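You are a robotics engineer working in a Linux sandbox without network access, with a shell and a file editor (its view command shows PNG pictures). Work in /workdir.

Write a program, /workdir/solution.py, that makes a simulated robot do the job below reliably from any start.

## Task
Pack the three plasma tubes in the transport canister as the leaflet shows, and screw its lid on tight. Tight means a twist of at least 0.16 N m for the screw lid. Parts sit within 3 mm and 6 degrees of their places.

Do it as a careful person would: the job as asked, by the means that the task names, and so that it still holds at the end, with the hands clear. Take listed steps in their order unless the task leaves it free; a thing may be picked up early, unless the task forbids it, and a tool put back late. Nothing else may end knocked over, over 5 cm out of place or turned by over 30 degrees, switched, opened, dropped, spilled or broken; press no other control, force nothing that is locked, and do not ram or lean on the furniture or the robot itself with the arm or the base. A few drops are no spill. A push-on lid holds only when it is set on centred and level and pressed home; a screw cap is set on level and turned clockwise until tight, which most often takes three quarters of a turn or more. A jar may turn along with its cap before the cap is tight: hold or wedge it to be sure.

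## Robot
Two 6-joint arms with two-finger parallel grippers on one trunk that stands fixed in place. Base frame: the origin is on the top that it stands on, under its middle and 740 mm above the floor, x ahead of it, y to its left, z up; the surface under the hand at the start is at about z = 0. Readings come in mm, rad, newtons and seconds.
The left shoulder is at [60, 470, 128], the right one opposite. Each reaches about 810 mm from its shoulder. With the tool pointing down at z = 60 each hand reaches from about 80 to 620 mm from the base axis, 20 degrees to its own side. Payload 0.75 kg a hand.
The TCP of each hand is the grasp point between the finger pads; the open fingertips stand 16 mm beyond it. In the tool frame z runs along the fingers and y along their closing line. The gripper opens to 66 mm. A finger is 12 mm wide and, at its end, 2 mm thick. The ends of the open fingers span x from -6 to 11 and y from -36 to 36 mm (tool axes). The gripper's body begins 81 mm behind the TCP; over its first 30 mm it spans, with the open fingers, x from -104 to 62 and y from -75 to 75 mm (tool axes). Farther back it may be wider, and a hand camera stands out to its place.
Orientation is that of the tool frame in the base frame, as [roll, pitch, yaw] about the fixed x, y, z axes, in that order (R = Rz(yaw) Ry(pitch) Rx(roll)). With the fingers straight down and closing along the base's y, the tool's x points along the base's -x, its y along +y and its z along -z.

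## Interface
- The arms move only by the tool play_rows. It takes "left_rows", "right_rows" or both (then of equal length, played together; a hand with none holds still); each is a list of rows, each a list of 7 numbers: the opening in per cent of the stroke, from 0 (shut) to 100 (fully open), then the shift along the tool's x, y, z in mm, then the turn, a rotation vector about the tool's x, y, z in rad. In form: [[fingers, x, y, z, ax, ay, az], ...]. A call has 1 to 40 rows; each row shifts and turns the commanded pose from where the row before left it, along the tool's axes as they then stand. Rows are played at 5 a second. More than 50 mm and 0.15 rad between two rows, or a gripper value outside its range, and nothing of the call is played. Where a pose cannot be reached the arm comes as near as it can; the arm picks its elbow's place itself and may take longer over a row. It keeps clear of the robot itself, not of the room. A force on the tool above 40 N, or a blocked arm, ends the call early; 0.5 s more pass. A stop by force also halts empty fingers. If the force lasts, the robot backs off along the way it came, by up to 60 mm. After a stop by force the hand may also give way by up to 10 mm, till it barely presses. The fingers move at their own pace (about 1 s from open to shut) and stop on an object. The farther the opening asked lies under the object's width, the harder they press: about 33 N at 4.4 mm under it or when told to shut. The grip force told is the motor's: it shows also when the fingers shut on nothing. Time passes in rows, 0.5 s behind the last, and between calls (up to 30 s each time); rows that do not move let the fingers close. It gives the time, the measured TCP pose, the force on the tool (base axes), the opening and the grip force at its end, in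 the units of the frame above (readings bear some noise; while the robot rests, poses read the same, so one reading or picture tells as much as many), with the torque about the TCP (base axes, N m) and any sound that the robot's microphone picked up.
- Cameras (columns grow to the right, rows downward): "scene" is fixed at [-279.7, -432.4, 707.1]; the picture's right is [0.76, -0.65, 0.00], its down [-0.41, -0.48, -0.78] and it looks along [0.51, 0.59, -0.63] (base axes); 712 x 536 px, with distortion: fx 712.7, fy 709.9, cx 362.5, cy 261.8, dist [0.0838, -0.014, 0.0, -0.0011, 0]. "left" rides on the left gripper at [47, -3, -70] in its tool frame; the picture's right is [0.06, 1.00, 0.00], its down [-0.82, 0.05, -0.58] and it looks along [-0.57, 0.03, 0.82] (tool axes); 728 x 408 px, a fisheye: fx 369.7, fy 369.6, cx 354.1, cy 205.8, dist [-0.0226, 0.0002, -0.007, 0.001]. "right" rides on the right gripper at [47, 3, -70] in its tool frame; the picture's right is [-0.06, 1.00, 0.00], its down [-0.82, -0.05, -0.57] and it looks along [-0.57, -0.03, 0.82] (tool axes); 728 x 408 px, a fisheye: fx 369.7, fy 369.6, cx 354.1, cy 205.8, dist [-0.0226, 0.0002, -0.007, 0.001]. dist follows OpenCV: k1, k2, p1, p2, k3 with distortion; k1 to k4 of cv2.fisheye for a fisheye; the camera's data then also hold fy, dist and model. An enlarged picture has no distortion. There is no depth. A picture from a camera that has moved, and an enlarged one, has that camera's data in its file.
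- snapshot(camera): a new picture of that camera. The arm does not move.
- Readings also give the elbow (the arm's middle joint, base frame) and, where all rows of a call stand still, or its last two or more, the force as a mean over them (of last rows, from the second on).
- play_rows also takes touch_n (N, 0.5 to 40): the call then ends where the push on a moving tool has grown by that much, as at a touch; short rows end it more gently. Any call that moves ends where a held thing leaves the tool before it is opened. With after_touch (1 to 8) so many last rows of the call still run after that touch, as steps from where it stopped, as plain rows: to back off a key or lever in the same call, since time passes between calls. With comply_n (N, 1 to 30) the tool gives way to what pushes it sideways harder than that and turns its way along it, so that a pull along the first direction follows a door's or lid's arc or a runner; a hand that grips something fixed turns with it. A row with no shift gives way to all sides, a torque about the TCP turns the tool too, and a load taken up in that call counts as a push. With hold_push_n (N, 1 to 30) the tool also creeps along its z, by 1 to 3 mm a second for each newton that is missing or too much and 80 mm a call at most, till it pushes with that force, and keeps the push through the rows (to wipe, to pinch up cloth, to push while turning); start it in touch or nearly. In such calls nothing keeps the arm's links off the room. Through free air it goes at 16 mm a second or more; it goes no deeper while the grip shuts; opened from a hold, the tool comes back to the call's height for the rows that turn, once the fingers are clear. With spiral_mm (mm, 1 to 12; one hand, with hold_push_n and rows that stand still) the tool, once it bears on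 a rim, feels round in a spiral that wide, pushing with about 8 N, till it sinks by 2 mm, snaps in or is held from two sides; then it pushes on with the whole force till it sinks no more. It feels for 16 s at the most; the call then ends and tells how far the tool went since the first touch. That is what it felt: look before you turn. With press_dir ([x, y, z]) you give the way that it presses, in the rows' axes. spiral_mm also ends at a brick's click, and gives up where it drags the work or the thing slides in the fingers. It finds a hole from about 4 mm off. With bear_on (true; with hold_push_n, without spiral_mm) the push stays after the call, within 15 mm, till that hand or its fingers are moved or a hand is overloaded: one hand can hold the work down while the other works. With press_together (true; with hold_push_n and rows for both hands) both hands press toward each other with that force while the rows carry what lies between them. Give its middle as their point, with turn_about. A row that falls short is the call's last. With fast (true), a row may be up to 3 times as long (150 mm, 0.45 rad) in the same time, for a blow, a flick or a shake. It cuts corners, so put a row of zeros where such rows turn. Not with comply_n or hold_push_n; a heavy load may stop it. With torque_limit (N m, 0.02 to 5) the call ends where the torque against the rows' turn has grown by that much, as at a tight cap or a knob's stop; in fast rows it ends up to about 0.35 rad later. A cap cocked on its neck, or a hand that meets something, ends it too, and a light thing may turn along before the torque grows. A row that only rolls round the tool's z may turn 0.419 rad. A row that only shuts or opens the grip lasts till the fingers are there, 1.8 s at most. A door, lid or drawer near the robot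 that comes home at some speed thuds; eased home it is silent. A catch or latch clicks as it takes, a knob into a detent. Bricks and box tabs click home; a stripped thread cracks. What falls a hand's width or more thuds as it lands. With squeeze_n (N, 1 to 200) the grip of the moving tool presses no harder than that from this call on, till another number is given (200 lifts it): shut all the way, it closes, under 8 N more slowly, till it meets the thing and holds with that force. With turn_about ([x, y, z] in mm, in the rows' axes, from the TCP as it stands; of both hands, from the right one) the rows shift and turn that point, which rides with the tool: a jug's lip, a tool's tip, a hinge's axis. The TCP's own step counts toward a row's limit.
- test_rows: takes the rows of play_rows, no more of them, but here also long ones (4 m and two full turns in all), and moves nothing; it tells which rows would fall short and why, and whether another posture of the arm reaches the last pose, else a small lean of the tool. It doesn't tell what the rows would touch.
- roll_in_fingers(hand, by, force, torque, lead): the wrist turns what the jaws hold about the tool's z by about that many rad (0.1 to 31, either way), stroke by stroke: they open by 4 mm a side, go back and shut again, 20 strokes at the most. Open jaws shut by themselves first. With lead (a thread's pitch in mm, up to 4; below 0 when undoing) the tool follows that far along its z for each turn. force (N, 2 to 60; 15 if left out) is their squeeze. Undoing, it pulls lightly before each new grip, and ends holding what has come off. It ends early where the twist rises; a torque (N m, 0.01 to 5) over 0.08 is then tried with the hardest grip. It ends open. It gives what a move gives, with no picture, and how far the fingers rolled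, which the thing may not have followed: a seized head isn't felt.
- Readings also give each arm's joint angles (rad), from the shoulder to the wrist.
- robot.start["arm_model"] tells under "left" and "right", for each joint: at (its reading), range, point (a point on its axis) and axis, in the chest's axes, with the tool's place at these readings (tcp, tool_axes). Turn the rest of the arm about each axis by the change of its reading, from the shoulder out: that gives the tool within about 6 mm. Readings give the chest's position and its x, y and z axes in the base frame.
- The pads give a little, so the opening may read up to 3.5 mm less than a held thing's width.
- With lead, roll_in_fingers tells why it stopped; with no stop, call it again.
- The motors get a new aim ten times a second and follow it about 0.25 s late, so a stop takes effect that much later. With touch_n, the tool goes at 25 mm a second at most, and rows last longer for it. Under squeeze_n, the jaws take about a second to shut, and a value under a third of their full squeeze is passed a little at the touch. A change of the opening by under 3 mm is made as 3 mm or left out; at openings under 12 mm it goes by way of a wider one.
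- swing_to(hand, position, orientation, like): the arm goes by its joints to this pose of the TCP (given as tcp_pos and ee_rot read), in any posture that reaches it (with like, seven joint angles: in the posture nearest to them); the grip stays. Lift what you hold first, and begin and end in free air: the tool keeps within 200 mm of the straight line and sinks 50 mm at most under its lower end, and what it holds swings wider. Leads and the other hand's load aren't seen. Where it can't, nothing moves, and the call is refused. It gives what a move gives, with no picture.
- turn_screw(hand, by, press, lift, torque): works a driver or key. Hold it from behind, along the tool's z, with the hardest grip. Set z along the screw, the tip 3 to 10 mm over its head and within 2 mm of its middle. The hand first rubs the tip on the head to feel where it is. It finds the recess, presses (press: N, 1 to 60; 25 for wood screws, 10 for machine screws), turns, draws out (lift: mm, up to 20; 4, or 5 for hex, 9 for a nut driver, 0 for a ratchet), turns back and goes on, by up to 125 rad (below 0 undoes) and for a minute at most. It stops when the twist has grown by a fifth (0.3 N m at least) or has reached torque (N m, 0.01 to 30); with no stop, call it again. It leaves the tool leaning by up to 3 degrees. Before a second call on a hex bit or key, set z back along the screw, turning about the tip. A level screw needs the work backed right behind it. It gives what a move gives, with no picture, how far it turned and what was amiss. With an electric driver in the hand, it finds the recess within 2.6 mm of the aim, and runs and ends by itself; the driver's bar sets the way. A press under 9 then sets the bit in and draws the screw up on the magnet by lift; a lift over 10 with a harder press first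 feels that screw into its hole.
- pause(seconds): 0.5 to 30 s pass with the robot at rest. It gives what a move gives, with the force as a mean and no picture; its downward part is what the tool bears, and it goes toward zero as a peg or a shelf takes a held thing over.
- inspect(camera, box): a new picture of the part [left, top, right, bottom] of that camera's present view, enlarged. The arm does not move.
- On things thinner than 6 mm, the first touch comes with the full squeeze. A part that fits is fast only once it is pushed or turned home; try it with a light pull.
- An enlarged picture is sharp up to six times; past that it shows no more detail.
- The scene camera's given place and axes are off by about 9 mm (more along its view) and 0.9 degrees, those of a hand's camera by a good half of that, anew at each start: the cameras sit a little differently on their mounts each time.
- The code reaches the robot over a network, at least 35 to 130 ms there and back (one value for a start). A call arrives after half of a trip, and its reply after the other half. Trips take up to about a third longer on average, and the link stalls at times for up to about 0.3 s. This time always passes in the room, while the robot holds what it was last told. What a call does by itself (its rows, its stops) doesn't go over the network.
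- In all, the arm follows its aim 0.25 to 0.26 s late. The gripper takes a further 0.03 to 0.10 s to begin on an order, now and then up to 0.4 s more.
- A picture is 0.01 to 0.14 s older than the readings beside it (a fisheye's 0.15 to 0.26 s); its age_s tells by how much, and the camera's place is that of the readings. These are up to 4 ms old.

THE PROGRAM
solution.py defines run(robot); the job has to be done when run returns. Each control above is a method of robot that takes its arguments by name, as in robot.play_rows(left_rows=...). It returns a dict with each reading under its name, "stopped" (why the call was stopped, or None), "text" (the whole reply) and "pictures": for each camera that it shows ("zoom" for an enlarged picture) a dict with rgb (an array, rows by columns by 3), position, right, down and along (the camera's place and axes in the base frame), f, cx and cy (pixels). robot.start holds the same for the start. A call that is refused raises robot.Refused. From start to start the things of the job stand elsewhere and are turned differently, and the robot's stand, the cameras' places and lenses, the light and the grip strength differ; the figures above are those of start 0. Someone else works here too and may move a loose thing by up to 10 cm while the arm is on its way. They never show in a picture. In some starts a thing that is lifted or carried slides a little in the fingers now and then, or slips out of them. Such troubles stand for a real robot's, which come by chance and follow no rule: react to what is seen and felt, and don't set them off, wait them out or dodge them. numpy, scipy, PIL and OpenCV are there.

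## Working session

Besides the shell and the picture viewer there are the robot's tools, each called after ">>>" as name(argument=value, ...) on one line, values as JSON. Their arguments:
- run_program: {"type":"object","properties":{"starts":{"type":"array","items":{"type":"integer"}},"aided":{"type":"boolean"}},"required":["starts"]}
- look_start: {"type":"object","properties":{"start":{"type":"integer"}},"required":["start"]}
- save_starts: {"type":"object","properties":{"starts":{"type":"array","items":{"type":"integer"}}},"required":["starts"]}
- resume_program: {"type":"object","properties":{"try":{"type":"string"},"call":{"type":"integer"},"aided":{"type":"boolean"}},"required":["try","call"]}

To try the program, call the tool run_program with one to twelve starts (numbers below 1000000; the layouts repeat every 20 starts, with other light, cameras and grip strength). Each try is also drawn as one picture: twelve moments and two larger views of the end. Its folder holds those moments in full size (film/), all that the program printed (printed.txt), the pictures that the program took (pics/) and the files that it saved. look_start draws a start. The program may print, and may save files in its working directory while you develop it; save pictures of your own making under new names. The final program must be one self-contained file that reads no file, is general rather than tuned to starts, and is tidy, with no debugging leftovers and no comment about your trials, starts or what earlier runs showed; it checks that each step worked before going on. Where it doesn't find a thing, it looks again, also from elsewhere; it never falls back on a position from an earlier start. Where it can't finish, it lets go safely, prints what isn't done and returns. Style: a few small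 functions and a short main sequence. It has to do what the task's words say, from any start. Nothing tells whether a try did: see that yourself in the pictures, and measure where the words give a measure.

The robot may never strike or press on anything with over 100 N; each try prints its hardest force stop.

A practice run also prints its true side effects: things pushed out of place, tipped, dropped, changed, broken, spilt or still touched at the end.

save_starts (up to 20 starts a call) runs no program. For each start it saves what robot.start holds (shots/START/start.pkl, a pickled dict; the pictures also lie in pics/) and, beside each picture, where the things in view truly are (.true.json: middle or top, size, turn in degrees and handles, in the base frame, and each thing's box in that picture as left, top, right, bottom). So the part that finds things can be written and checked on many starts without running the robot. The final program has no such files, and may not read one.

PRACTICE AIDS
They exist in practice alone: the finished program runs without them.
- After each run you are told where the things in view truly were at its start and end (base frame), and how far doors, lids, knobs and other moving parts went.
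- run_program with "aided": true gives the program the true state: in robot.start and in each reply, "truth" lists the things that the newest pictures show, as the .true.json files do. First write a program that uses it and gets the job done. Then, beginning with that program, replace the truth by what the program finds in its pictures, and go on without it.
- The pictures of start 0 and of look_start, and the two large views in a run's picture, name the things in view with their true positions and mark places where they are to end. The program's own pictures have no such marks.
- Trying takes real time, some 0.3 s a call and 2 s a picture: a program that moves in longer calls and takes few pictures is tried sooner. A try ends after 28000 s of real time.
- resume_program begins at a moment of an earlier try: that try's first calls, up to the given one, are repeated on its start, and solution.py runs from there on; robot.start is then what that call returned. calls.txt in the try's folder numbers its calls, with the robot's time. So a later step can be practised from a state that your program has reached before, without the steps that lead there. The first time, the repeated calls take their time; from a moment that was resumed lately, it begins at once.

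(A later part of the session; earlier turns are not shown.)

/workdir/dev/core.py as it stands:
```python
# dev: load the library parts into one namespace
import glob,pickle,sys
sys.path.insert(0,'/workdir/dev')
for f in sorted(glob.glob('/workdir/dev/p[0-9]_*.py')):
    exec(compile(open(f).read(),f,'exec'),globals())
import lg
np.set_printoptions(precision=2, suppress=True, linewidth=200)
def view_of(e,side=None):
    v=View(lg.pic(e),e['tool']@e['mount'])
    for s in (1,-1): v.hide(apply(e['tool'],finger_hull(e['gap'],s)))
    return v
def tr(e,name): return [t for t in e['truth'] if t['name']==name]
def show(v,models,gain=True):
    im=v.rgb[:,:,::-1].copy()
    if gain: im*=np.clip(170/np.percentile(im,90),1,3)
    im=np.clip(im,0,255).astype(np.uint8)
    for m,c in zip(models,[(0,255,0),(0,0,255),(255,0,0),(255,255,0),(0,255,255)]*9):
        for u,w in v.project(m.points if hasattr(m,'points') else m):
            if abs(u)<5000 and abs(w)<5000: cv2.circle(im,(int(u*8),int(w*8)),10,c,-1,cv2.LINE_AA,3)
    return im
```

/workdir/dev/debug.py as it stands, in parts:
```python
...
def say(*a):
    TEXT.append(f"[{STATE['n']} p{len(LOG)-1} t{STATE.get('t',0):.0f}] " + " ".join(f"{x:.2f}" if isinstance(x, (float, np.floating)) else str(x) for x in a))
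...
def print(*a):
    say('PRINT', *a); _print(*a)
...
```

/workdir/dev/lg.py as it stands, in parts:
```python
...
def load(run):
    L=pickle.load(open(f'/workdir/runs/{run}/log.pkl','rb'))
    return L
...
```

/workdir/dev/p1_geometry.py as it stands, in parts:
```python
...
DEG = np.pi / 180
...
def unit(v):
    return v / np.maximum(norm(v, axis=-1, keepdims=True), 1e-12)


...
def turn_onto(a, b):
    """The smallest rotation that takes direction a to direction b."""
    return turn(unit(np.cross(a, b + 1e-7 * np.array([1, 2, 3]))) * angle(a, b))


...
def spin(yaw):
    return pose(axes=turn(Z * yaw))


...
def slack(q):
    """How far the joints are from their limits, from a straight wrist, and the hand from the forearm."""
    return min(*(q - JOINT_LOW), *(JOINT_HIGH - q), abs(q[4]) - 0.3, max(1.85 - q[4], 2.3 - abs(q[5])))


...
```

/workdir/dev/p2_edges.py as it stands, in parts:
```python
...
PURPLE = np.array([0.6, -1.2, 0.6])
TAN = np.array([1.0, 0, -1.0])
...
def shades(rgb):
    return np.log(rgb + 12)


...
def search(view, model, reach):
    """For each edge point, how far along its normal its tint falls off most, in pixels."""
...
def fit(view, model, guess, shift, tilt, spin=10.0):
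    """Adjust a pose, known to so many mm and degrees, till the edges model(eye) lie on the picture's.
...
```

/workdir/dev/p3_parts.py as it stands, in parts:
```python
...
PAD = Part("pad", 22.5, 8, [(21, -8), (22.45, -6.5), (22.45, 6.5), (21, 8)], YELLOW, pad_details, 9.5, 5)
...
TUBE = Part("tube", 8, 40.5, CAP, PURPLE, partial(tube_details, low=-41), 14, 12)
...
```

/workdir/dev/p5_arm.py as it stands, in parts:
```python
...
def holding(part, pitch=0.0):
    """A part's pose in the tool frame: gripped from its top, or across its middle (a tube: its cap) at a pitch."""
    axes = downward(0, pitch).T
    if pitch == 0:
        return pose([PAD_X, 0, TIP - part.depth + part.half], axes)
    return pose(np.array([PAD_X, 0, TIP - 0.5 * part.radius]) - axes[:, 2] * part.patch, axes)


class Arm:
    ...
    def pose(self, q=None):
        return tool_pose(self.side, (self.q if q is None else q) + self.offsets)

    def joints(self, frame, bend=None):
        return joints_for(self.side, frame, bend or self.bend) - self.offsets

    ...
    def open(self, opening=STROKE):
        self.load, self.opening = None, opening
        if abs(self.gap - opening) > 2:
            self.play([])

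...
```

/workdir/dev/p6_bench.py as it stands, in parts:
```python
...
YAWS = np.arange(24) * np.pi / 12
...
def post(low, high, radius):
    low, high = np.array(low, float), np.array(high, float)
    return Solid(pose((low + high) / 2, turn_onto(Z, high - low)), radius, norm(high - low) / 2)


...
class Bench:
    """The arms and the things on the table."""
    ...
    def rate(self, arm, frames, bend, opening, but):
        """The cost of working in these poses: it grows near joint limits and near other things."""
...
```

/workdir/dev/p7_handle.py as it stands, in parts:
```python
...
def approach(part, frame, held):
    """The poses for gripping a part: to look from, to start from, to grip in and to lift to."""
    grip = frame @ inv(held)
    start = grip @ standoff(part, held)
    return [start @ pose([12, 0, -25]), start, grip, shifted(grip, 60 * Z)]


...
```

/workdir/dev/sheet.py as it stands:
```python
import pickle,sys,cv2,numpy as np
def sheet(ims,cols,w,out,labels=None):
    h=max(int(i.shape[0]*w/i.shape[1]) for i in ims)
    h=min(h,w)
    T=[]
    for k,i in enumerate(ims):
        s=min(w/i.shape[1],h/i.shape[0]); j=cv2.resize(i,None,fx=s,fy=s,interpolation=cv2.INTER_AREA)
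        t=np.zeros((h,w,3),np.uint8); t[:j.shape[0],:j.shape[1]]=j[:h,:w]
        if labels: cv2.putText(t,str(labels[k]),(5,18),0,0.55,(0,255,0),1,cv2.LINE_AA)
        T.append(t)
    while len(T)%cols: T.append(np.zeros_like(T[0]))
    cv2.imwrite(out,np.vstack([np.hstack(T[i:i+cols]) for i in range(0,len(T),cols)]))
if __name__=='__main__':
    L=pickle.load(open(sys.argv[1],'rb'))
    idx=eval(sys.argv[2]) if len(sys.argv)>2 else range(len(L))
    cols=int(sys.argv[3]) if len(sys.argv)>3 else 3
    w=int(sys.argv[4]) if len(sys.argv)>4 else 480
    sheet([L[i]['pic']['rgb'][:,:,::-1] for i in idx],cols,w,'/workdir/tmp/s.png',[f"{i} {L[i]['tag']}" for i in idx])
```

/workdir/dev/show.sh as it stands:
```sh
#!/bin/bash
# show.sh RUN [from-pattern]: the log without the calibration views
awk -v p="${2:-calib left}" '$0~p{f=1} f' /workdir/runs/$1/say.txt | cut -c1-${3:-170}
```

View /workdir/runs/028_start42/film.png

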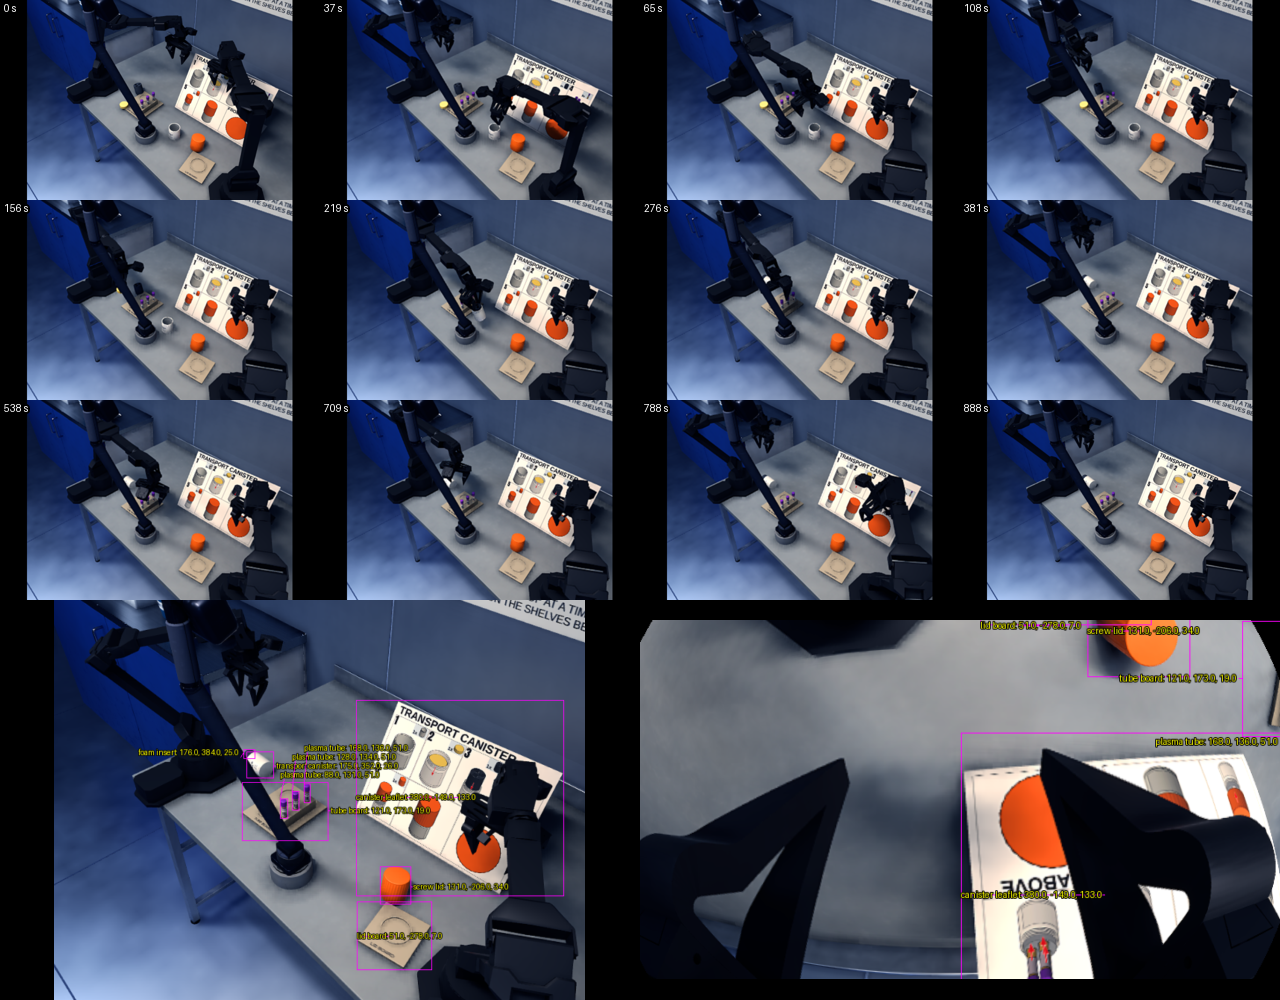

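```bash
cd /workdir && cat > dev/mv.py <<'E'
import sys,pickle,numpy as np
np.set_printoptions(precision=2, suppress=True, linewidth=200)
M=pickle.load(open(f'/workdir/runs/{sys.argv[1]}/moves.pkl','rb')); a,b=int(sys.argv[2]),int(sys.argv[3])
for m in M:
    if a<=m['n']<=b: print(m['n'],m['arm'][0],m['at'].round(1),'gap',m['gap'],'F',m['F'],'T',m['T'],*(['q',m['q']] if len(sys.argv)>4 else []))
E
python3 dev/mv.py 028_start42 125 135; dev/show.sh 028_start48 "STEP set_lid" 330 | head -60
```

```text
125 l [113.7 -37.3 156.6] gap 33.1 F [-2.4, 22.2, -7.0] T [-0.3, -0.09, -0.02]
126 l [113.4 -38.2 125.7] gap 33.1 F [-0.6, -5.4, 5.9] T [0.32, -0.07, 0.0]
127 l [113.5 -37.4 117.1] gap 33.1 F [0.8, -9.4, 5.0] T [0.33, -0.06, -0.03]
128 l [116.1 -37.7  77.2] gap 33.1 F [-0.1, -4.3, 5.5] T [0.36, -0.03, 0.02]
129 l [116.1 -37.3  74.7] gap 42.9 F [1.2, -8.1, 9.5] T [0.43, 0.05, 0.0]
130 l [116.  -37.2  91.9] gap 43.0 F [-0.8, 6.8, -6.8] T [-0.27, -0.11, 0.0]
131 l [115.9 -38.1  95.4] gap 43.0 F [-0.8, 3.5, -4.2] T [-0.16, 0.07, -0.03]
132 l [116.1 -38.4 123.5] gap 43.0 F [-1.0, 10.1, -7.4] T [-0.29, -0.1, 0.0]
133 l [ 92.7  14.5 141.2] gap 43.0 F [0.5, -17.2, 1.4] T [0.35, 0.11, 0.08]
134 l [ 92.4  12.9 147.4] gap 43.0 F [0.0, 0.0, -7.4] T [0.08, -0.04, 0.02]
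[204 p58 t314] STEP set_lid_on
[209 p59 t327]   see lid [ 163.9 -139.1   25.6] ax[-0.1  -0.99 -0.01] 0.86 1.00  T[167.0, -134.0, 30.0] t90 y175.0
[215 p59 t335]   gripped right lid gap 58.50 cost 2.89 bend 1 off [3.08 0.74 1.88] q [0.92 0.08 2.55 1.78 0.61 1.02]
[220 p60 t347]   load [ 4.9 -0.1  1.9] ax[-0.68 -0.01 -0.73] 0.92 0.74 gap 58.50
[223 p60 t353]   stood
[227 p61 t360]   see lid [ 172.7 -126.8   25.7] ax[-0.01  0.   -1.  ] 0.98 1.00 FLIP T[175.0, -123.0, 30.0] t180 y22.0
[227 p61 t360] PRINT the lid lies differently; trying again
[231 p62 t366]   see lid [ 172.6 -126.4   25.3] ax[ 0. -0. -1.] 0.97 1.00  T[175.0, -123.0, 30.0] t180 y22.0
[237 p62 t375]   gripped right lid gap 58.50 cost 4.06 bend 1 off [-0.91  0.52 -1.02] q [ 1.66  0.3   2.1  -0.91  1.06  2.18]
[242 p63 t386]   load [ 1.1 -0.1  9.4] ax[0.69 0.   0.73] 0.72 0.79 gap 58.50
[245 p63 t391]   stood
[249 p64 t404]   see lid [ 162.5 -128.2   26.5] ax[ 1.   -0.02  0.  ] 0.98 1.00  T[166.0, -124.0, 30.0] t90 y-91.0
[249 p64 t404] PRINT the lid lies differently; trying again
[253 p65 t410]   see lid [ 162.4 -127.9   26.9] ax[ 1.   -0.02  0.  ] 1.00 1.00  T[166.0, -124.0, 30.0] t90 y-91.0
[256 p65 t415]   gripped right lid gap 58.50 cost 5.83 bend 1 off [-1.13  1.64 -1.51] q [0.98 0.53 1.71 0.58 1.49 0.72]
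[261 p66 t426]   load [ 3.6  0.1 -0.1] ax[-0.71  0.   -0.7 ] 0.86 0.73 gap 58.50
[264 p66 t432]   stood
[268 p67 t437]   see lid [ 169.9 -129.1   26.1] ax[ 0.01 -0.    1.  ] 0.96 1.00  T[172.0, -126.0, 30.0] t0 y-11.0
[273 p67 t444]   gripped right lid gap 59.00 cost 1.84 bend 1 off [-0.52  0.97 -2.83] q [1.25 0.17 1.98 0.03 0.97 1.9 ]
[279 p68 t458]   load [ 3.2 -0.1 20.5] ax[ 0.    0.01 -1.  ] 0.96 0.78 gap 58.80
[280 p69 t458]   see canister [166.2  34.8  27.5] ax[ 0.02 -0.    1.  ] 0.87 0.59  T[167.0, 37.0, 31.0] t0 y-69.0
[286 p69 t465]   hover [-0.65  0.23  7.77]
[287 p69 t466]   lowered [ 0.37 -0.64 -0.06] [-2.6, -8.1, 1.6]
[292 p69 t480] STEP screw_on
[295 p70 t491]   see lid [166.7  33.5  80. ] ax[ 0.   -0.01  1.  ] 0.96 1.00  T[167.0, 36.0, 83.0] t0 y-49.0
[301 p70 t499]   gripped right lid gap 58.50 cost 0.79 bend 1 off [ 1.51  0.09 -0.29] q [ 1.37  0.58  1.12  0.02  1.42 -2.71]
[306 p70 t513] STEP screw_on
[308 p71 t521]   see lid [167.4  31.9  77.3] ax[-0. -0.  1.] 0.97 1.00  T[167.0, 35.0, 80.0] t0 y2.0
[313 p71 t528]   gripped right lid gap 58.80 cost 0.46 bend 1 off [-0.57  0.54 -0.27] q [ 1.37  0.59  1.11  0.02  1.41 -1.31]
[317 p71 t536] STEP tighten
[317 p71 t536]   tightening right 1.61 1 0.16 -0.15
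[321 p72 t544]   see lid [161.7  29.4  75. ] ax[0.01 0.   1.  ] 0.98 1.00  T[165.0, 35.0, 80.0] t0 y-134.0
[331 p73 t560]   see lid [165.3  35.6  79.2] ax[-0. -0.  1.] 0.98 1.00  T[165.0, 35.0, 80.0] t0 y-134.0
[337 p73 t567]   gripped left lid gap 58.50 cost 0.16 bend 1 off [ 0.04 -1.59 -2.59] q [ 1.33  0.36  1.48  0.01  1.31 -0.51]
[360 p73 t603]   twist 0.79 [-0.01, 0.06, 0.21, 0.22, 0.21, 0.28, 0.31, 0.29, 0.36, 0.39, 0.08, -0.07, 0.32, 0.34, 0.33, 0.42, 0.85, 0.03]
[367 p73 t617] STEP check_lid
[371 p74 t623]   see lid [164.8  32.8  76.7] ax[-0.02 -0.01 -1.  ] 0.67 1.00 FLIP T[165.0, 35.0, 80.0] t0 y-152.0
[371 p74 t623] PRINT the lid is not screwed down level; trying again
[373 p75 t624]   see lid [164.1  31.8  76.6] ax[-0.02 -0.01 -1.  ] 0.68 1.00 FLIP T[165.0, 35.0, 80.0] t0 y-152.0
[373 p75 t624] PRINT the lid is not screwed down level; trying again
[375 p76 t626]   see lid [164.2  31.8  76.5] ax[-0.02 -0.01 -1.  ] 0.67 1.00 FLIP T[165.0, 35.0, 80.0] t0 y-152.0
[375 p76 t626] PRINT the lid is not screwed down level; trying again
[377 p77 t627]   see lid [164.3  31.8  76.5] ax[-0.02 -0.01 -1.  ] 0.68 1.00 FLIP T[165.0, 35.0, 80.0] t0 y-152.0
[377 p77 t627] PRINT the lid is not screwed down level; trying again
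[379 p78 t628]   see lid [164.6  31.9  76.8] ax[-0.02 -0.01 -1.  ] 0.67 1.00 FLIP T[165.0, 35.0, 80.0] t0 y-152.0
[379 p78 t628] PRINT Stopped: the lid is not screwed down level. Not done: check the lid.
[379 p78 t628] STEP clear_hands
[381 p78 t634] END real 817.68
```

```bash
cd /workdir && python3 dev/lg.py 028_start48 "[59,61,63,64,67,74]" 3 500 1; cat > tmp/yaw.py <<'E'
import sys,pickle
for run in sys.argv[1:]:
  L=pickle.load(open(f'/workdir/runs/{run}/log.pkl','rb')); last=None
  for i,e in enumerate(L):
    if e['step'] in ('screw_on','tighten','check_lid') and e['truth']:
        d={t['name']:t for t in e['truth']}
        c,l=d.get('transport canister'),d.get('screw lid')
        if c and l: print(run,i,e['step'],c['yaw'],l['yaw'],(l['yaw']-c['yaw'])%360,l['centre'])
  print(l)
E
python3 tmp/yaw.py 027_start36 028_start48
```

```text
027_start36 62 screw_on -106.0 -153.0 313.0 [138.0, 0.0, 83.0]
027_start36 63 screw_on -111.0 -102.0 9.0 [139.0, -2.0, 80.0]
027_start36 64 tighten -156.0 121.0 277.0 [137.0, -3.0, 80.0]
027_start36 65 tighten -156.0 121.0 277.0 [137.0, -4.0, 80.0]
027_start36 66 tighten -156.0 121.0 277.0 [137.0, -4.0, 80.0]
027_start36 67 tighten -156.0 121.0 277.0 [140.0, -3.0, 80.0]
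027_start36 68 check_lid -156.0 104.0 260.0 [141.0, -4.0, 80.0]
{'name': 'screw lid', 'centre': [141.0, -4.0, 80.0], 'size': [60.0, 60.0, 59.0], 'yaw': 104.0, 'tilt': 0, 'foot_top_z': [50.0, 109.0]}
028_start48 70 screw_on -73.0 -49.0 24.0 [167.0, 36.0, 83.0]
028_start48 71 screw_on -77.0 2.0 79.0 [167.0, 35.0, 80.0]
028_start48 72 tighten -121.0 -134.0 347.0 [165.0, 35.0, 80.0]
028_start48 73 tighten -122.0 -134.0 348.0 [165.0, 35.0, 80.0]
028_start48 74 check_lid -122.0 -152.0 330.0 [165.0, 35.0, 80.0]
028_start48 75 check_lid -122.0 -152.0 330.0 [165.0, 35.0, 80.0]
028_start48 76 check_lid -122.0 -152.0 330.0 [165.0, 35.0, 80.0]
028_start48 77 check_lid -122.0 -152.0 330.0 [165.0, 35.0, 80.0]
028_start48 78 check_lid -122.0 -152.0 330.0 [165.0, 35.0, 80.0]
{'name': 'screw lid', 'centre': [165.0, 35.0, 80.0], 'size': [60.0, 60.0, 59.0], 'yaw': -152.0, 'tilt': 0, 'foot_top_z': [50.0, 109.0]}
```

View /workdir/tmp/s.png

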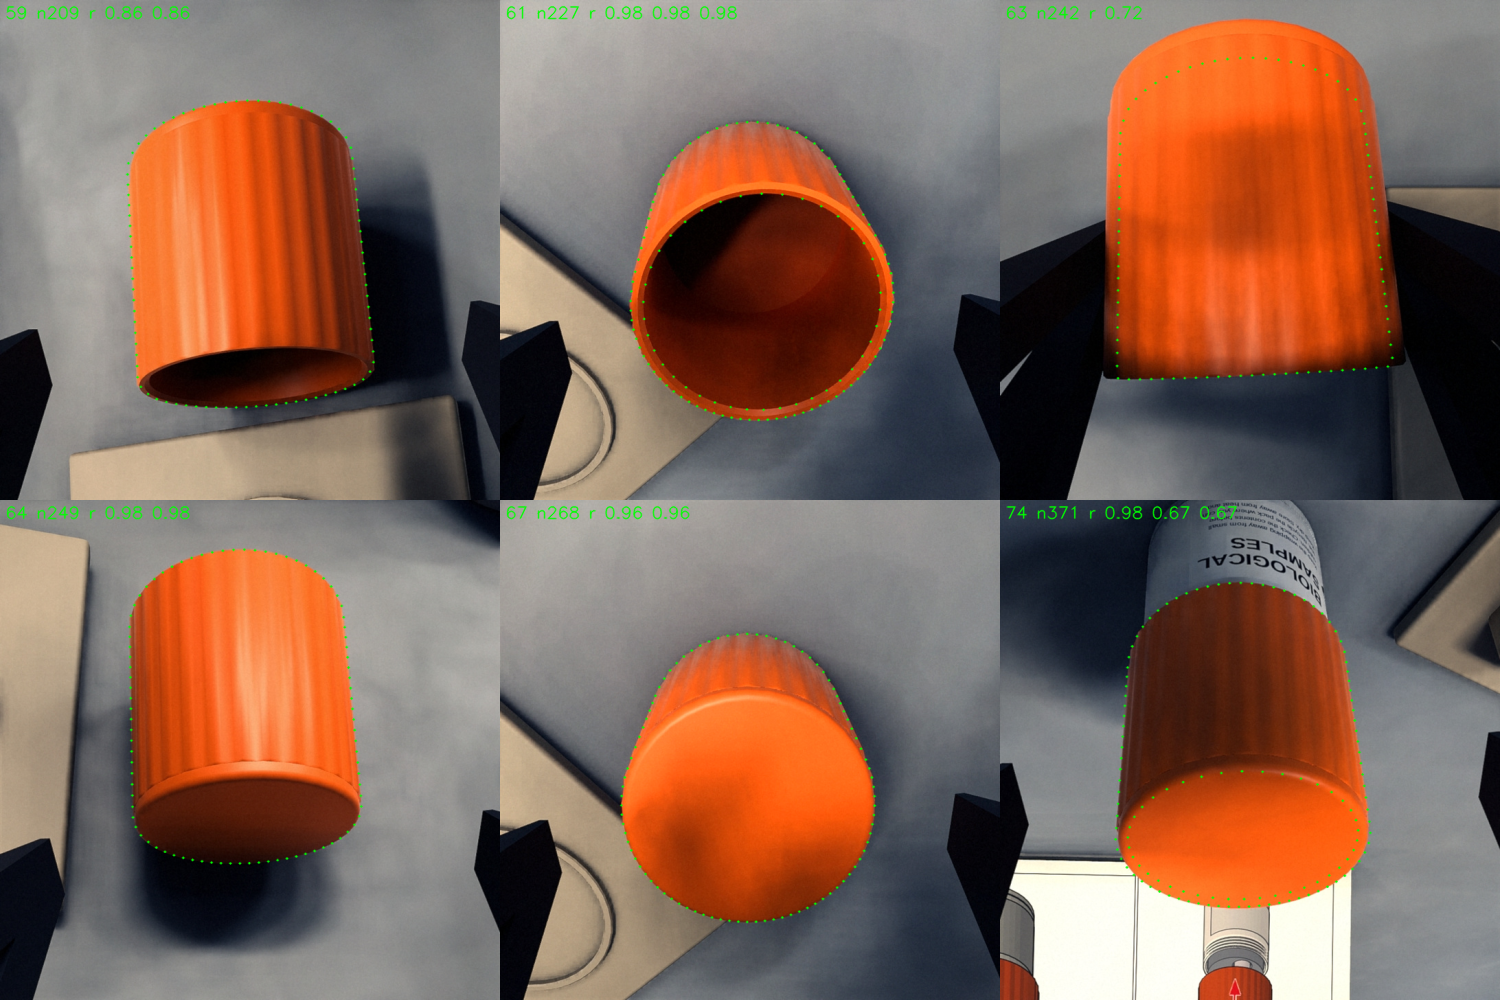

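```bash
cd /workdir && cat dev/layouts.py dev/lg.py; python3 dev/lg.py 028_start58 "[20,24,26,29]" 2 600 1
```

```text
import json,glob
for s in range(20):
    T={}
    for k in (s,s+20):
        for f in glob.glob(f'/workdir/shots/{k}/pics/*.true.json'):
            for t in json.load(open(f))['things']:
                if t['name']=='plasma tube': T.setdefault('tubes',set()).add(tuple(int(x) for x in t['centre'][:2]))
                else: T[t['name']]=t
    f=lambda n:(f"{tuple(int(x) for x in T[n]['centre'])}t{T[n]['tilt']}" if n in T else '-').replace(' ','')
    g=lambda n:(f"{tuple(int(x) for x in T[n]['centre'][:2])}y{T[n]['yaw']:.0f}" if n in T else '-').replace(' ','')
    print(s,'can',f('transport canister')[:-6]+')','pad',f('absorbent pad'),'foam',f('foam insert'),'lid',f('screw lid'),'tubes',str(sorted(T.get('tubes',[]))).replace(' ',''),'lb',g('lid board'),'leaf',g('canister leaflet'))
import pickle,sys,cv2,numpy as np
sys.path.insert(0,'/workdir/dev')
from sheet import sheet
def load(run):
    L=pickle.load(open(f'/workdir/runs/{run}/log.pkl','rb'))
    return L
def pic(e):
    p=dict(e['pic'])
    if 'jpg' in p: p['rgb']=cv2.imdecode(np.frombuffer(p['jpg'],np.uint8),1)[:,:,::-1]
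    return p
def draw(e,fits=True,gain=True):
    im=pic(e)['rgb'][:,:,::-1].copy()
    if gain:
        g=np.clip(170/np.percentile(im,90),1,3); im=np.clip(im*g,0,255).astype(np.uint8)
    if fits:
        for k,(px,sh) in enumerate(e.get('fits',[])[-fits if fits is not True else 0:]):
            c=(0,255,0) if sh>0.6 else (0,0,255)
            for u,v in px:
                if abs(u)<5000 and abs(v)<5000: cv2.circle(im,(int(u*8),int(v*8)),10,c,-1,cv2.LINE_AA,3)
    return im
if __name__=='__main__':
    L=load(sys.argv[1])
    idx=eval(sys.argv[2]) if len(sys.argv)>2 else range(len(L))
    idx=[i for i in idx if i<len(L)]
    cols=int(sys.argv[3]) if len(sys.argv)>3 else 4
    w=int(sys.argv[4]) if len(sys.argv)>4 else 400
    f=int(sys.argv[5]) if len(sys.argv)>5 else True
    sheet([draw(L[i],f) for i in idx],cols,w,'/workdir/tmp/s.png',[f"{i} n{L[i]['n']} {L[i]['cam'][0]} "+" ".join(f"{s:.2f}" for _,s in L[i]['fits'][-4:]) for i in idx])
```

View /workdir/tmp/s.png

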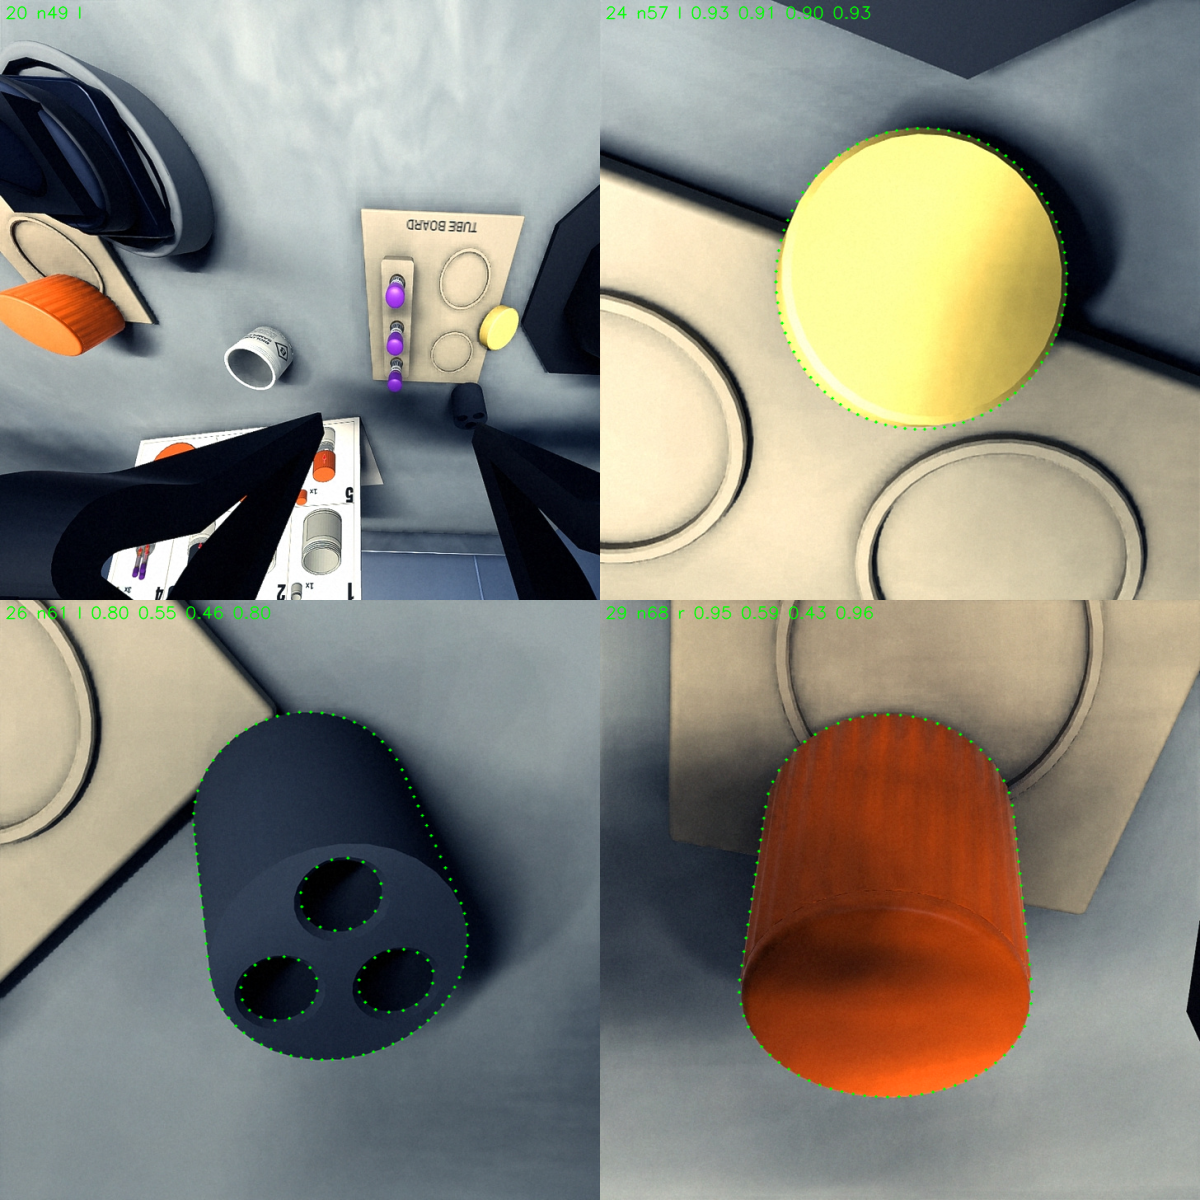

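```bash
cd /workdir && python3 dev/layouts.py | cut -c1-200; cat > dev/plan.py <<'E'
exec(open('/workdir/dev/core.py').read())
class R: pass
def mkbench(s=0):
    r=R(); r.start=pickle.load(open(f'/workdir/shots/{s}/start.pkl','rb')); return Bench(r)
def P(c,ax=(0,0,1)): return pose(np.array(c,float),turn_onto(Z,unit(np.array(ax,float))))
def racks(b): b.rack=[post(t.place*[1,1,0],t.place*[1,1,0]+38*Z,25) for t in b.tubes]
E
cat > tmp/t1.py <<'E'
exec(open('/workdir/dev/plan.py').read())
b=mkbench(18)
b.canister.pose=P((140,30,31)); b.pad.pose=P((104,342,19),(-0.03,0.5,0.87)); b.foam.pose=P((205,330,32),(0.22,0,1)); b.lid.pose=P((105,-133,40))
for t,x in zip(b.tubes,(62,101,141)): t.pose=P((x,224,50))
racks(b); a=b.left
for pitch in (0,15,-15,30,-30,45,-45,60,-60):
    held=holding(PAD,pitch*DEG); out=[]
    for yaw in YAWS:
        fr=approach(PAD,b.pad.pose@spin(yaw),held)
        out.append((max(min(slack(a.joints(f,bd)) for f in fr) for bd in (1,-1)),min(b.rate(a,fr,bd,59,b.pad) for bd in (1,-1)),yaw,fr))
    o=max(out,key=lambda o:o[0]); print(pitch,'%.2f %.2f %.2f'%o[:3],min(x[1] for x in out),[a.joints(f,1)[2].round(2) for f in o[3]])
E
python3 tmp/t1.py
```

```text
0 can (179,17) pad (112,249,18)t0 foam (262,267,25)t0 lid (245,-232,30)t180 tubes [(110,179),(150,178),(190,177)] lb (142,-187)y-99 leaf (429,-20)y-111
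1 can (171,-18) pad (112,268,18)t0 foam (234,326,25)t0 lid (130,-248,41)t4 tubes [(105,199),(145,195),(185,192)] lb (126,-206)y-117 leaf (383,17)y-93
2 can (101,-89) pad (43,230,18)t0 foam (175,271,30)t16 lid (131,-206,34)t10 tubes [(88,131),(88,132),(128,134),(168,136)] lb (51,-278)y-78 leaf (355,-152)y-84
3 can (117,-16) pad (20,264,18)t0 foam (203,276,30)t16 lid (160,-145,38)t21 tubes [(63,170),(103,170),(143,170)] lb - leaf (399,15)y-106
4 can (138,3) pad (25,285,15)t19 foam (229,280,25)t0 lid (57,-234,41)t8 tubes [(40,155),(80,149),(119,143)] lb (51,-180)y-56 leaf (368,79)y-90
5 can (112,-29) pad (55,135,15)t21 foam (173,279,25)t0 lid (78,-293,37)t17 tubes [(112,108),(151,104),(191,100)] lb (29,-246)y-81 leaf (380,60)y-91
6 can (126,-59) pad (21,148,18)t0 foam (176,287,30)t14 lid (93,-288,37)t16 tubes [(75,129),(76,129),(114,138),(153,148)] lb (146,-245)y-94 leaf (390,-60)y-102
7 can (150,-119) pad (67,121,18)t0 foam (247,203,25)t0 lid (94,-244,35)t12 tubes [(108,73),(148,72),(188,70)] lb (161,-302)y-96 leaf (413,-137)y-104
8 can (162,31) pad (141,259,17)t27 foam (274,290,25)t0 lid (167,-134,30)t90 tubes [(64,152),(103,144),(142,136)] lb (146,-223)y-95 leaf (452,-41)y-77
9 can (193,-27) pad (131,274,16)t25 foam (206,262,32)t23 lid (97,-212,35)t12 tubes [(55,168),(94,159),(133,149)] lb (180,-197)y-118 leaf (411,51)y-80
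10 can (184,5) pad (77,278,18)t0 foam (258,293,25)t0 lid (173,-202,36)t13 tubes [(113,170),(153,170),(193,170)] lb (98,-176)y-75 leaf (401,-26)y-96
11 can (88,46) pad (3,279,18)t0 foam (189,349,30)t14 lid (66,-110,41)t4 tubes [(50,220),(90,220),(130,220)] lb - leaf (355,-45)y-84
12 can (202,-77) pad (63,179,18)t0 foam (255,224,25)t0 lid (171,-190,42)t4 tubes [(110,120),(150,120),(190,119)] lb (186,-225)y-108 leaf (447,-103)y-85
13 can (170,76) pad (165,334,17)t28 foam (242,364,30)t16 lid (142,-159,38)t19 tubes [(163,212),(202,220),(241,227)] lb (203,-122)y-70 leaf -
14 can (146,59) pad (33,186,17)t27 foam (168,372,25)t0 lid (54,-89,37)t16 tubes [(87,193),(127,197),(167,201)] lb - leaf -
15 can (143,-28) pad (67,139,15)t21 foam (229,290,32)t21 lid (247,-176,30)t90 tubes [(128,165),(168,164),(208,162)] lb (151,-171)y-88 leaf (438,-18)y-80
16 can (140,2) pad (85,229,18)t0 foam (269,235,25)t0 lid (89,-220,41)t0 tubes [(95,160),(135,165),(174,171)] lb (114,-198)y-76 leaf (383,-36)y-96
17 can (207,-105) pad (120,122,18)t0 foam (212,204,30)t16 lid (100,-273,37)t16 tubes [(132,53),(172,60),(211,67)] lb (176,-276)y-104 leaf (387,-147)y-87
18 can (146,54) pad (106,338,17)t30 foam (208,324,30)t14 lid (103,-133,41)t6 tubes [(63,220),(103,220),(143,220)] lb - leaf -
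19 can (134,26) pad (7,259,16)t25 foam (200,306,25)t0 lid (49,-191,35)t11 tubes [(63,170),(103,170),(143,170)] lb - leaf (370,83)y-95
0 -0.09 inf 5.24 inf [np.float64(2.96), np.float64(3.0), np.float64(3.04), np.float64(2.85)]
15 0.05 inf 5.24 inf [np.float64(2.8), np.float64(2.84), np.float64(2.9), np.float64(2.75)]
-15 0.03 inf 2.09 inf [np.float64(2.76), np.float64(2.85), np.float64(2.92), np.float64(2.76)]
30 0.20 inf 5.24 inf [np.float64(2.63), np.float64(2.67), np.float64(2.75), np.float64(2.62)]
-30 0.15 inf 2.62 inf [np.float64(2.61), np.float64(2.7), np.float64(2.78), np.float64(2.67)]
45 0.34 3.93 5.24 3.928065671262616 [np.float64(2.46), np.float64(2.51), np.float64(2.61), np.float64(2.51)]
-45 0.23 inf 3.14 inf [np.float64(2.51), np.float64(2.6), np.float64(2.7), np.float64(2.64)]
60 0.48 5.80 5.24 5.795408269649196 [np.float64(2.3), np.float64(2.35), np.float64(2.47), np.float64(2.4)]
-60 0.23 inf 0.52 5.540899200909584 [np.float64(2.5), np.float64(2.6), np.float64(2.7), np.float64(2.64)]
```

```bash
cd /workdir && cat > tmp/creep.py <<'E'
import pickle,numpy as np,glob
np.set_printoptions(precision=1, suppress=True, linewidth=200)
for run in ('027_start36','028_start40','028_start48'):
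  M=pickle.load(open(f'/workdir/runs/{run}/moves.pkl','rb')); out=[]
  for a,b in zip(M,M[1:]):
    if a['arm']==b['arm'] and np.allclose(a['aim'],b['aim']) and abs(a['gap']-b['gap'])>3: out.append(f"{b['n']}{'o' if b['gap']>a['gap'] else 'c'}{b['at']-a['at']}")
  print(run,' '.join(out))
E
python3 tmp/creep.py
```

```text
027_start36 65c[-0.4  0.   1.5] 74c[-0.5  0.4 -0.7] 84o[-0.1  0.3 -0.8] 86o[ 0.  -0.4  1.1] 91c[-0.9 -0.6  2.7] 100c[-0.6  0.3 -2. ] 113o[-0.2  0.6 -0.4] 115o[-0.1 -0.4  1.2] 121c[-0.1  0.8  0.8] 127c[ 0.4  0.2 -0.7] 139o[ 0.4  0.4 -2.9] 141o[ 0.1 -0.3  1.4] 145c[ 0.6  0.4 -0. ] 152c[-0.2  0.2 -1.1] 167o[ 0.   0.2 -1. ] 169o[-0.1 -1.1  4.1] 173c[-0.4  0.6 -0.4] 180c[ 0.4  1.  -1.7] 195o[ 0.3 -0.1 -0.4] 197o[-0.4 -0.2  0.5] 211c[-0.2 -0.1 -0.4] 234o[-0.1  0.   0. ] 244c[ 0.2 -0.1 -0.9] 248o[-0.1  0.   0.1] 256c[-0.3 -0.  -0.4] 259o[-0.4  0.5 -0.1] 270c[-0.6  0.4 -0.2] 279o[-0.5 -0.2 -0.2] 288c[0.1 0.6 0.1] 298c[-0.4  0.  -0.7] 299o[ 0.1  0.5 -0.9] 302c[-0.2  0.   0. ] 312o[ 0.4  0.8 -0.1] 314c[-0.1  0.  -0. ] 320o[-0.3  0.4 -0. ] 325o[0.1 0.2 0.1]
028_start40 76c[-0.2  0.4 -0.5] 86o[ 0.2  0.6 -1.6] 88o[ 0.1 -0.4  0.4] 97c[ 0.3 -0.4  0.7] 101o[ 0.1  0.4 -0.4] 107c[ 0.6  0.4 -0.3] 115c[-0.4  0.4 -0.6] 128o[ 0.2  0.6 -1.7] 130o[ 0.1 -0.6  2.4] 136c[-0.3  0.2  0.3] 144c[ 0.6  0.3 -1. ] 159o[-0.2  0.3 -3.4] 161o[ 0.2 -0.6  2.3] 165c[ 0.5  0.5 -0.3] 172c[-0.1  0.2 -0.6] 185o[-0.3  1.  -1.4] 187o[ 0.2 -0.3  2.4] 191c[-1.2 -0.   0.5] 197c[-0.1  0.2 -1.2] 223o[-0.3  1.3 -2.6] 225o[0.1 0.1 2.2] 236c[ 0.7  0.3 -1.7] 246c[-2.6  0.2 -4.1] 290o[ 0.   0.1 -0.4] 292o[ 0.   1.2 -0.6]
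028_start48 76c[-0.5  0.7 -1. ] 90o[-0.2  0.1 -0.4] 92o[ 0.1 -0.1  0.5] 97c[-1.1  1.2  0.6] 106c[-0.7  0.2 -1.1] 116o[ 0.7 -0.4  1.4] 118o[-0.2 -0.1  2.5] 124c[-0.1  0.5  0.1] 131c[-1.   0.1 -1.7] 144o[ 0.2 -0.6 -1.3] 146o[-0.1 -0.1  0.8] 150c[ 0.7 -0.6 -0.1] 158c[-1.  -0.5 -1.2] 173o[ 0.4  0.3 -1.1] 175o[ 0.1 -0.1  0.9] 179c[0.1 0.4 0.3] 187c[-0.3  0.3 -1.6] 199o[ 0.3  0.8 -1.6] 201o[-0.9 -0.1  1.2] 215c[ 0.8  1.1 -0. ] 222o[0.1 0.2 0.1] 237c[0.4 0.2 0. ] 244o[ 0.5 -0.1 -0.5] 256c[-0.2  0.1 -0. ] 263o[ 0.5 -0.7 -0.6] 273c[-0.6 -0.4 -0.9] 291o[-0.2 -0.  -2. ] 301c[ 0.4 -0.1 -0.3] 305o[-0.  -0.8 -1.7] 313c[-0.   0.3 -0.3] 316o[-0.1  0.   0.1] 327c[0.9 1.3 0.6] 337c[-0.3  0.2 -0.7] 338o[ 0.2  0.1 -0.8] 341c[ 0.2 -0.  -0.1] 351o[ 0.3  0.1 -0.1] 353c[ 0.4  0.1 -0.1] 360o[-0.1  0.3 -0.4] 365o[0.3 0.9 1.5]
```

```bash
cd /workdir && python3 dev/mv.py 026_start36 97 102
```

```text
97 l [259.4 226.3  72.9] gap 59.8 F [1.5, -1.9, 5.4] T [0.24, 0.11, -0.01]
98 l [259.3 226.7  71.9] gap 59.8 F [0.2, -2.6, 6.0] T [0.27, 0.12, 0.0]
99 l [258.7 227.5  51.8] gap 59.8 F [1.4, -1.8, 6.3] T [0.27, 0.12, -0.01]
100 l [258.5 228.2  50.7] gap 38.5 F [-1.5, -0.8, 6.1] T [-0.01, 0.04, 0.04]
101 l [258.5 228.3  50.6] gap 31.8 F [-0.1, 0.0, 7.4] T [0.04, 0.06, 0.01]
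```

```bash
cd /workdir && cat > dev/loads.py <<'E'
exec(open('/workdir/dev/core.py').read())
import re,os
def loads(runs,kind):
    for run in runs:
        L=None; part=None
        for l in open(f'/workdir/runs/{run}/say.txt'):
            m=re.search(r'gripped \w+ (\w+)',l)
            if m: part=m[1]
            m=re.match(r'\[\d+ p(\d+) .*  load (.*)',l)
            if m and part==kind:
                L=L or lg.load(run); yield run,int(m[1]),L[int(m[1])],m[2]
RUNS=sorted(os.path.basename(os.path.dirname(f)) for f in glob.glob('/workdir/runs/*/say.txt') if os.path.basename(os.path.dirname(f))>='026')
E
cat > tmp/t2.py <<'E'
exec(open('/workdir/dev/loads.py').read())
from sheet import sheet
ims=[];lab=[]
for run,i,e,txt in loads(RUNS,'tube'):
    v=view_of(e); g=e['tool']@holding(TUBE)
    f=fit(v,TUBE.edges,g,2,3,1)
    print(run,i,txt[:60],'| nominal fit %.2f'%f.share,(inv(e['tool'])@f.pose)[:3,3])
    if len(ims)<6 and i in (42,47,53,59):
        s=shades(v.rgb); im=np.dstack([s@PURPLE,-(s@TAN)*0,s@TAN]); ims.append(np.clip(im*200+60,0,255).astype(np.uint8)); lab.append(f'{run} {i}')
sheet(ims,3,450,'/workdir/tmp/s.png',lab)
E
python3 tmp/t2.py
```

```text
026_start36 42 [ 3.3 -0.1 40. ] ax[ 0.01  0.01 -1.  ] 0.91 0.71 gap 14.70 | nominal fit 0.93 [ 3.31 -0.14 39.86]
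026_start36 48 [ 2.7  0.7 40.6] ax[ 0.01 -0.02 -1.  ] 0.94 0.71 gap 14.70 | nominal fit 0.94 [ 2.76  0.72 40.36]
027_start36 42 [ 3.4  0.7 39.8] ax[ 0.01 -0.02 -1.  ] 0.90 0.71 gap 14.70 | nominal fit 0.90 [ 3.44  0.69 39.71]
027_start36 48 [ 1.9  0.  41.3] ax[ 0.01  0.   -1.  ] 0.88 0.71 gap 14.30 | nominal fit 0.89 [ 2.01  0.   41.  ]
027_start36 54 [ 1.7 -0.5 39. ] ax[ 0.02  0.02 -1.  ] 0.77 0.72 gap 14.70 | nominal fit 0.68 [ 1.49 -0.58 41.67]
028_start40 47 [ 4.6 -0.4 40.3] ax[ 0.01  0.02 -1.  ] 0.85 0.71 gap 14.70 | nominal fit 0.85 [ 4.61 -0.36 40.32]
028_start40 53 [ 3.6  0.3 41. ] ax[-0.   -0.01 -1.  ] 0.89 0.72 gap 14.70 | nominal fit 0.88 [ 3.67  0.28 40.82]
028_start40 59 [-5.   0.4 55.5] ax[ 0.21 -0.01 -0.98] 0.71 0.80 gap 14.70 | nominal fit 0.73 [ 4.07 -0.15 42.07]
028_start40 62 [-13.1  -0.2  65.9] ax[ 0.24  0.01 -0.97] 0.63 0.95 gap 14.7 | nominal fit 0.78 [ 1.55 -0.21 44.17]
028_start40 72 [-22.9   0.1  28.5] ax[ 0.88  0.   -0.47] 0.79 0.78 gap 14.7 | nominal fit 0.32 [ 4.33  0.08 43.67]
028_start40 79 [-23.    0.4  28.8] ax[ 0.88  0.   -0.47] 0.76 0.77 gap 14.7 | nominal fit 0.33 [ 4.18  0.56 43.68]
028_start40 86 [-23.8   0.3  30.3] ax[ 0.89 -0.   -0.46] 0.76 0.78 gap 14.7 | nominal fit 0.32 [ 3.33  0.97 43.08]
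028_start40 88 [-24.5   0.6  31.5] ax[ 0.89  0.01 -0.45] 0.77 0.78 gap 14.7 | nominal fit 0.29 [ 4.64 -0.23 42.31]
028_start48 42 [ 5.1  0.1 40.2] ax[ 0. -0. -1.] 0.87 0.71 gap 14.80 | nominal fit 0.86 [ 5.16  0.06 40.09]
028_start48 48 [ 4.8 -0.3 39.9] ax[ 0.    0.01 -1.  ] 0.82 0.70 gap 14.50 | nominal fit 0.82 [ 4.93 -0.32 39.68]
028_start48 54 [ 1.   0.9 40.4] ax[ 0.02 -0.03 -1.  ] 0.86 0.73 gap 14.80 | nominal fit 0.86 [ 1.13  0.92 40.19]
```

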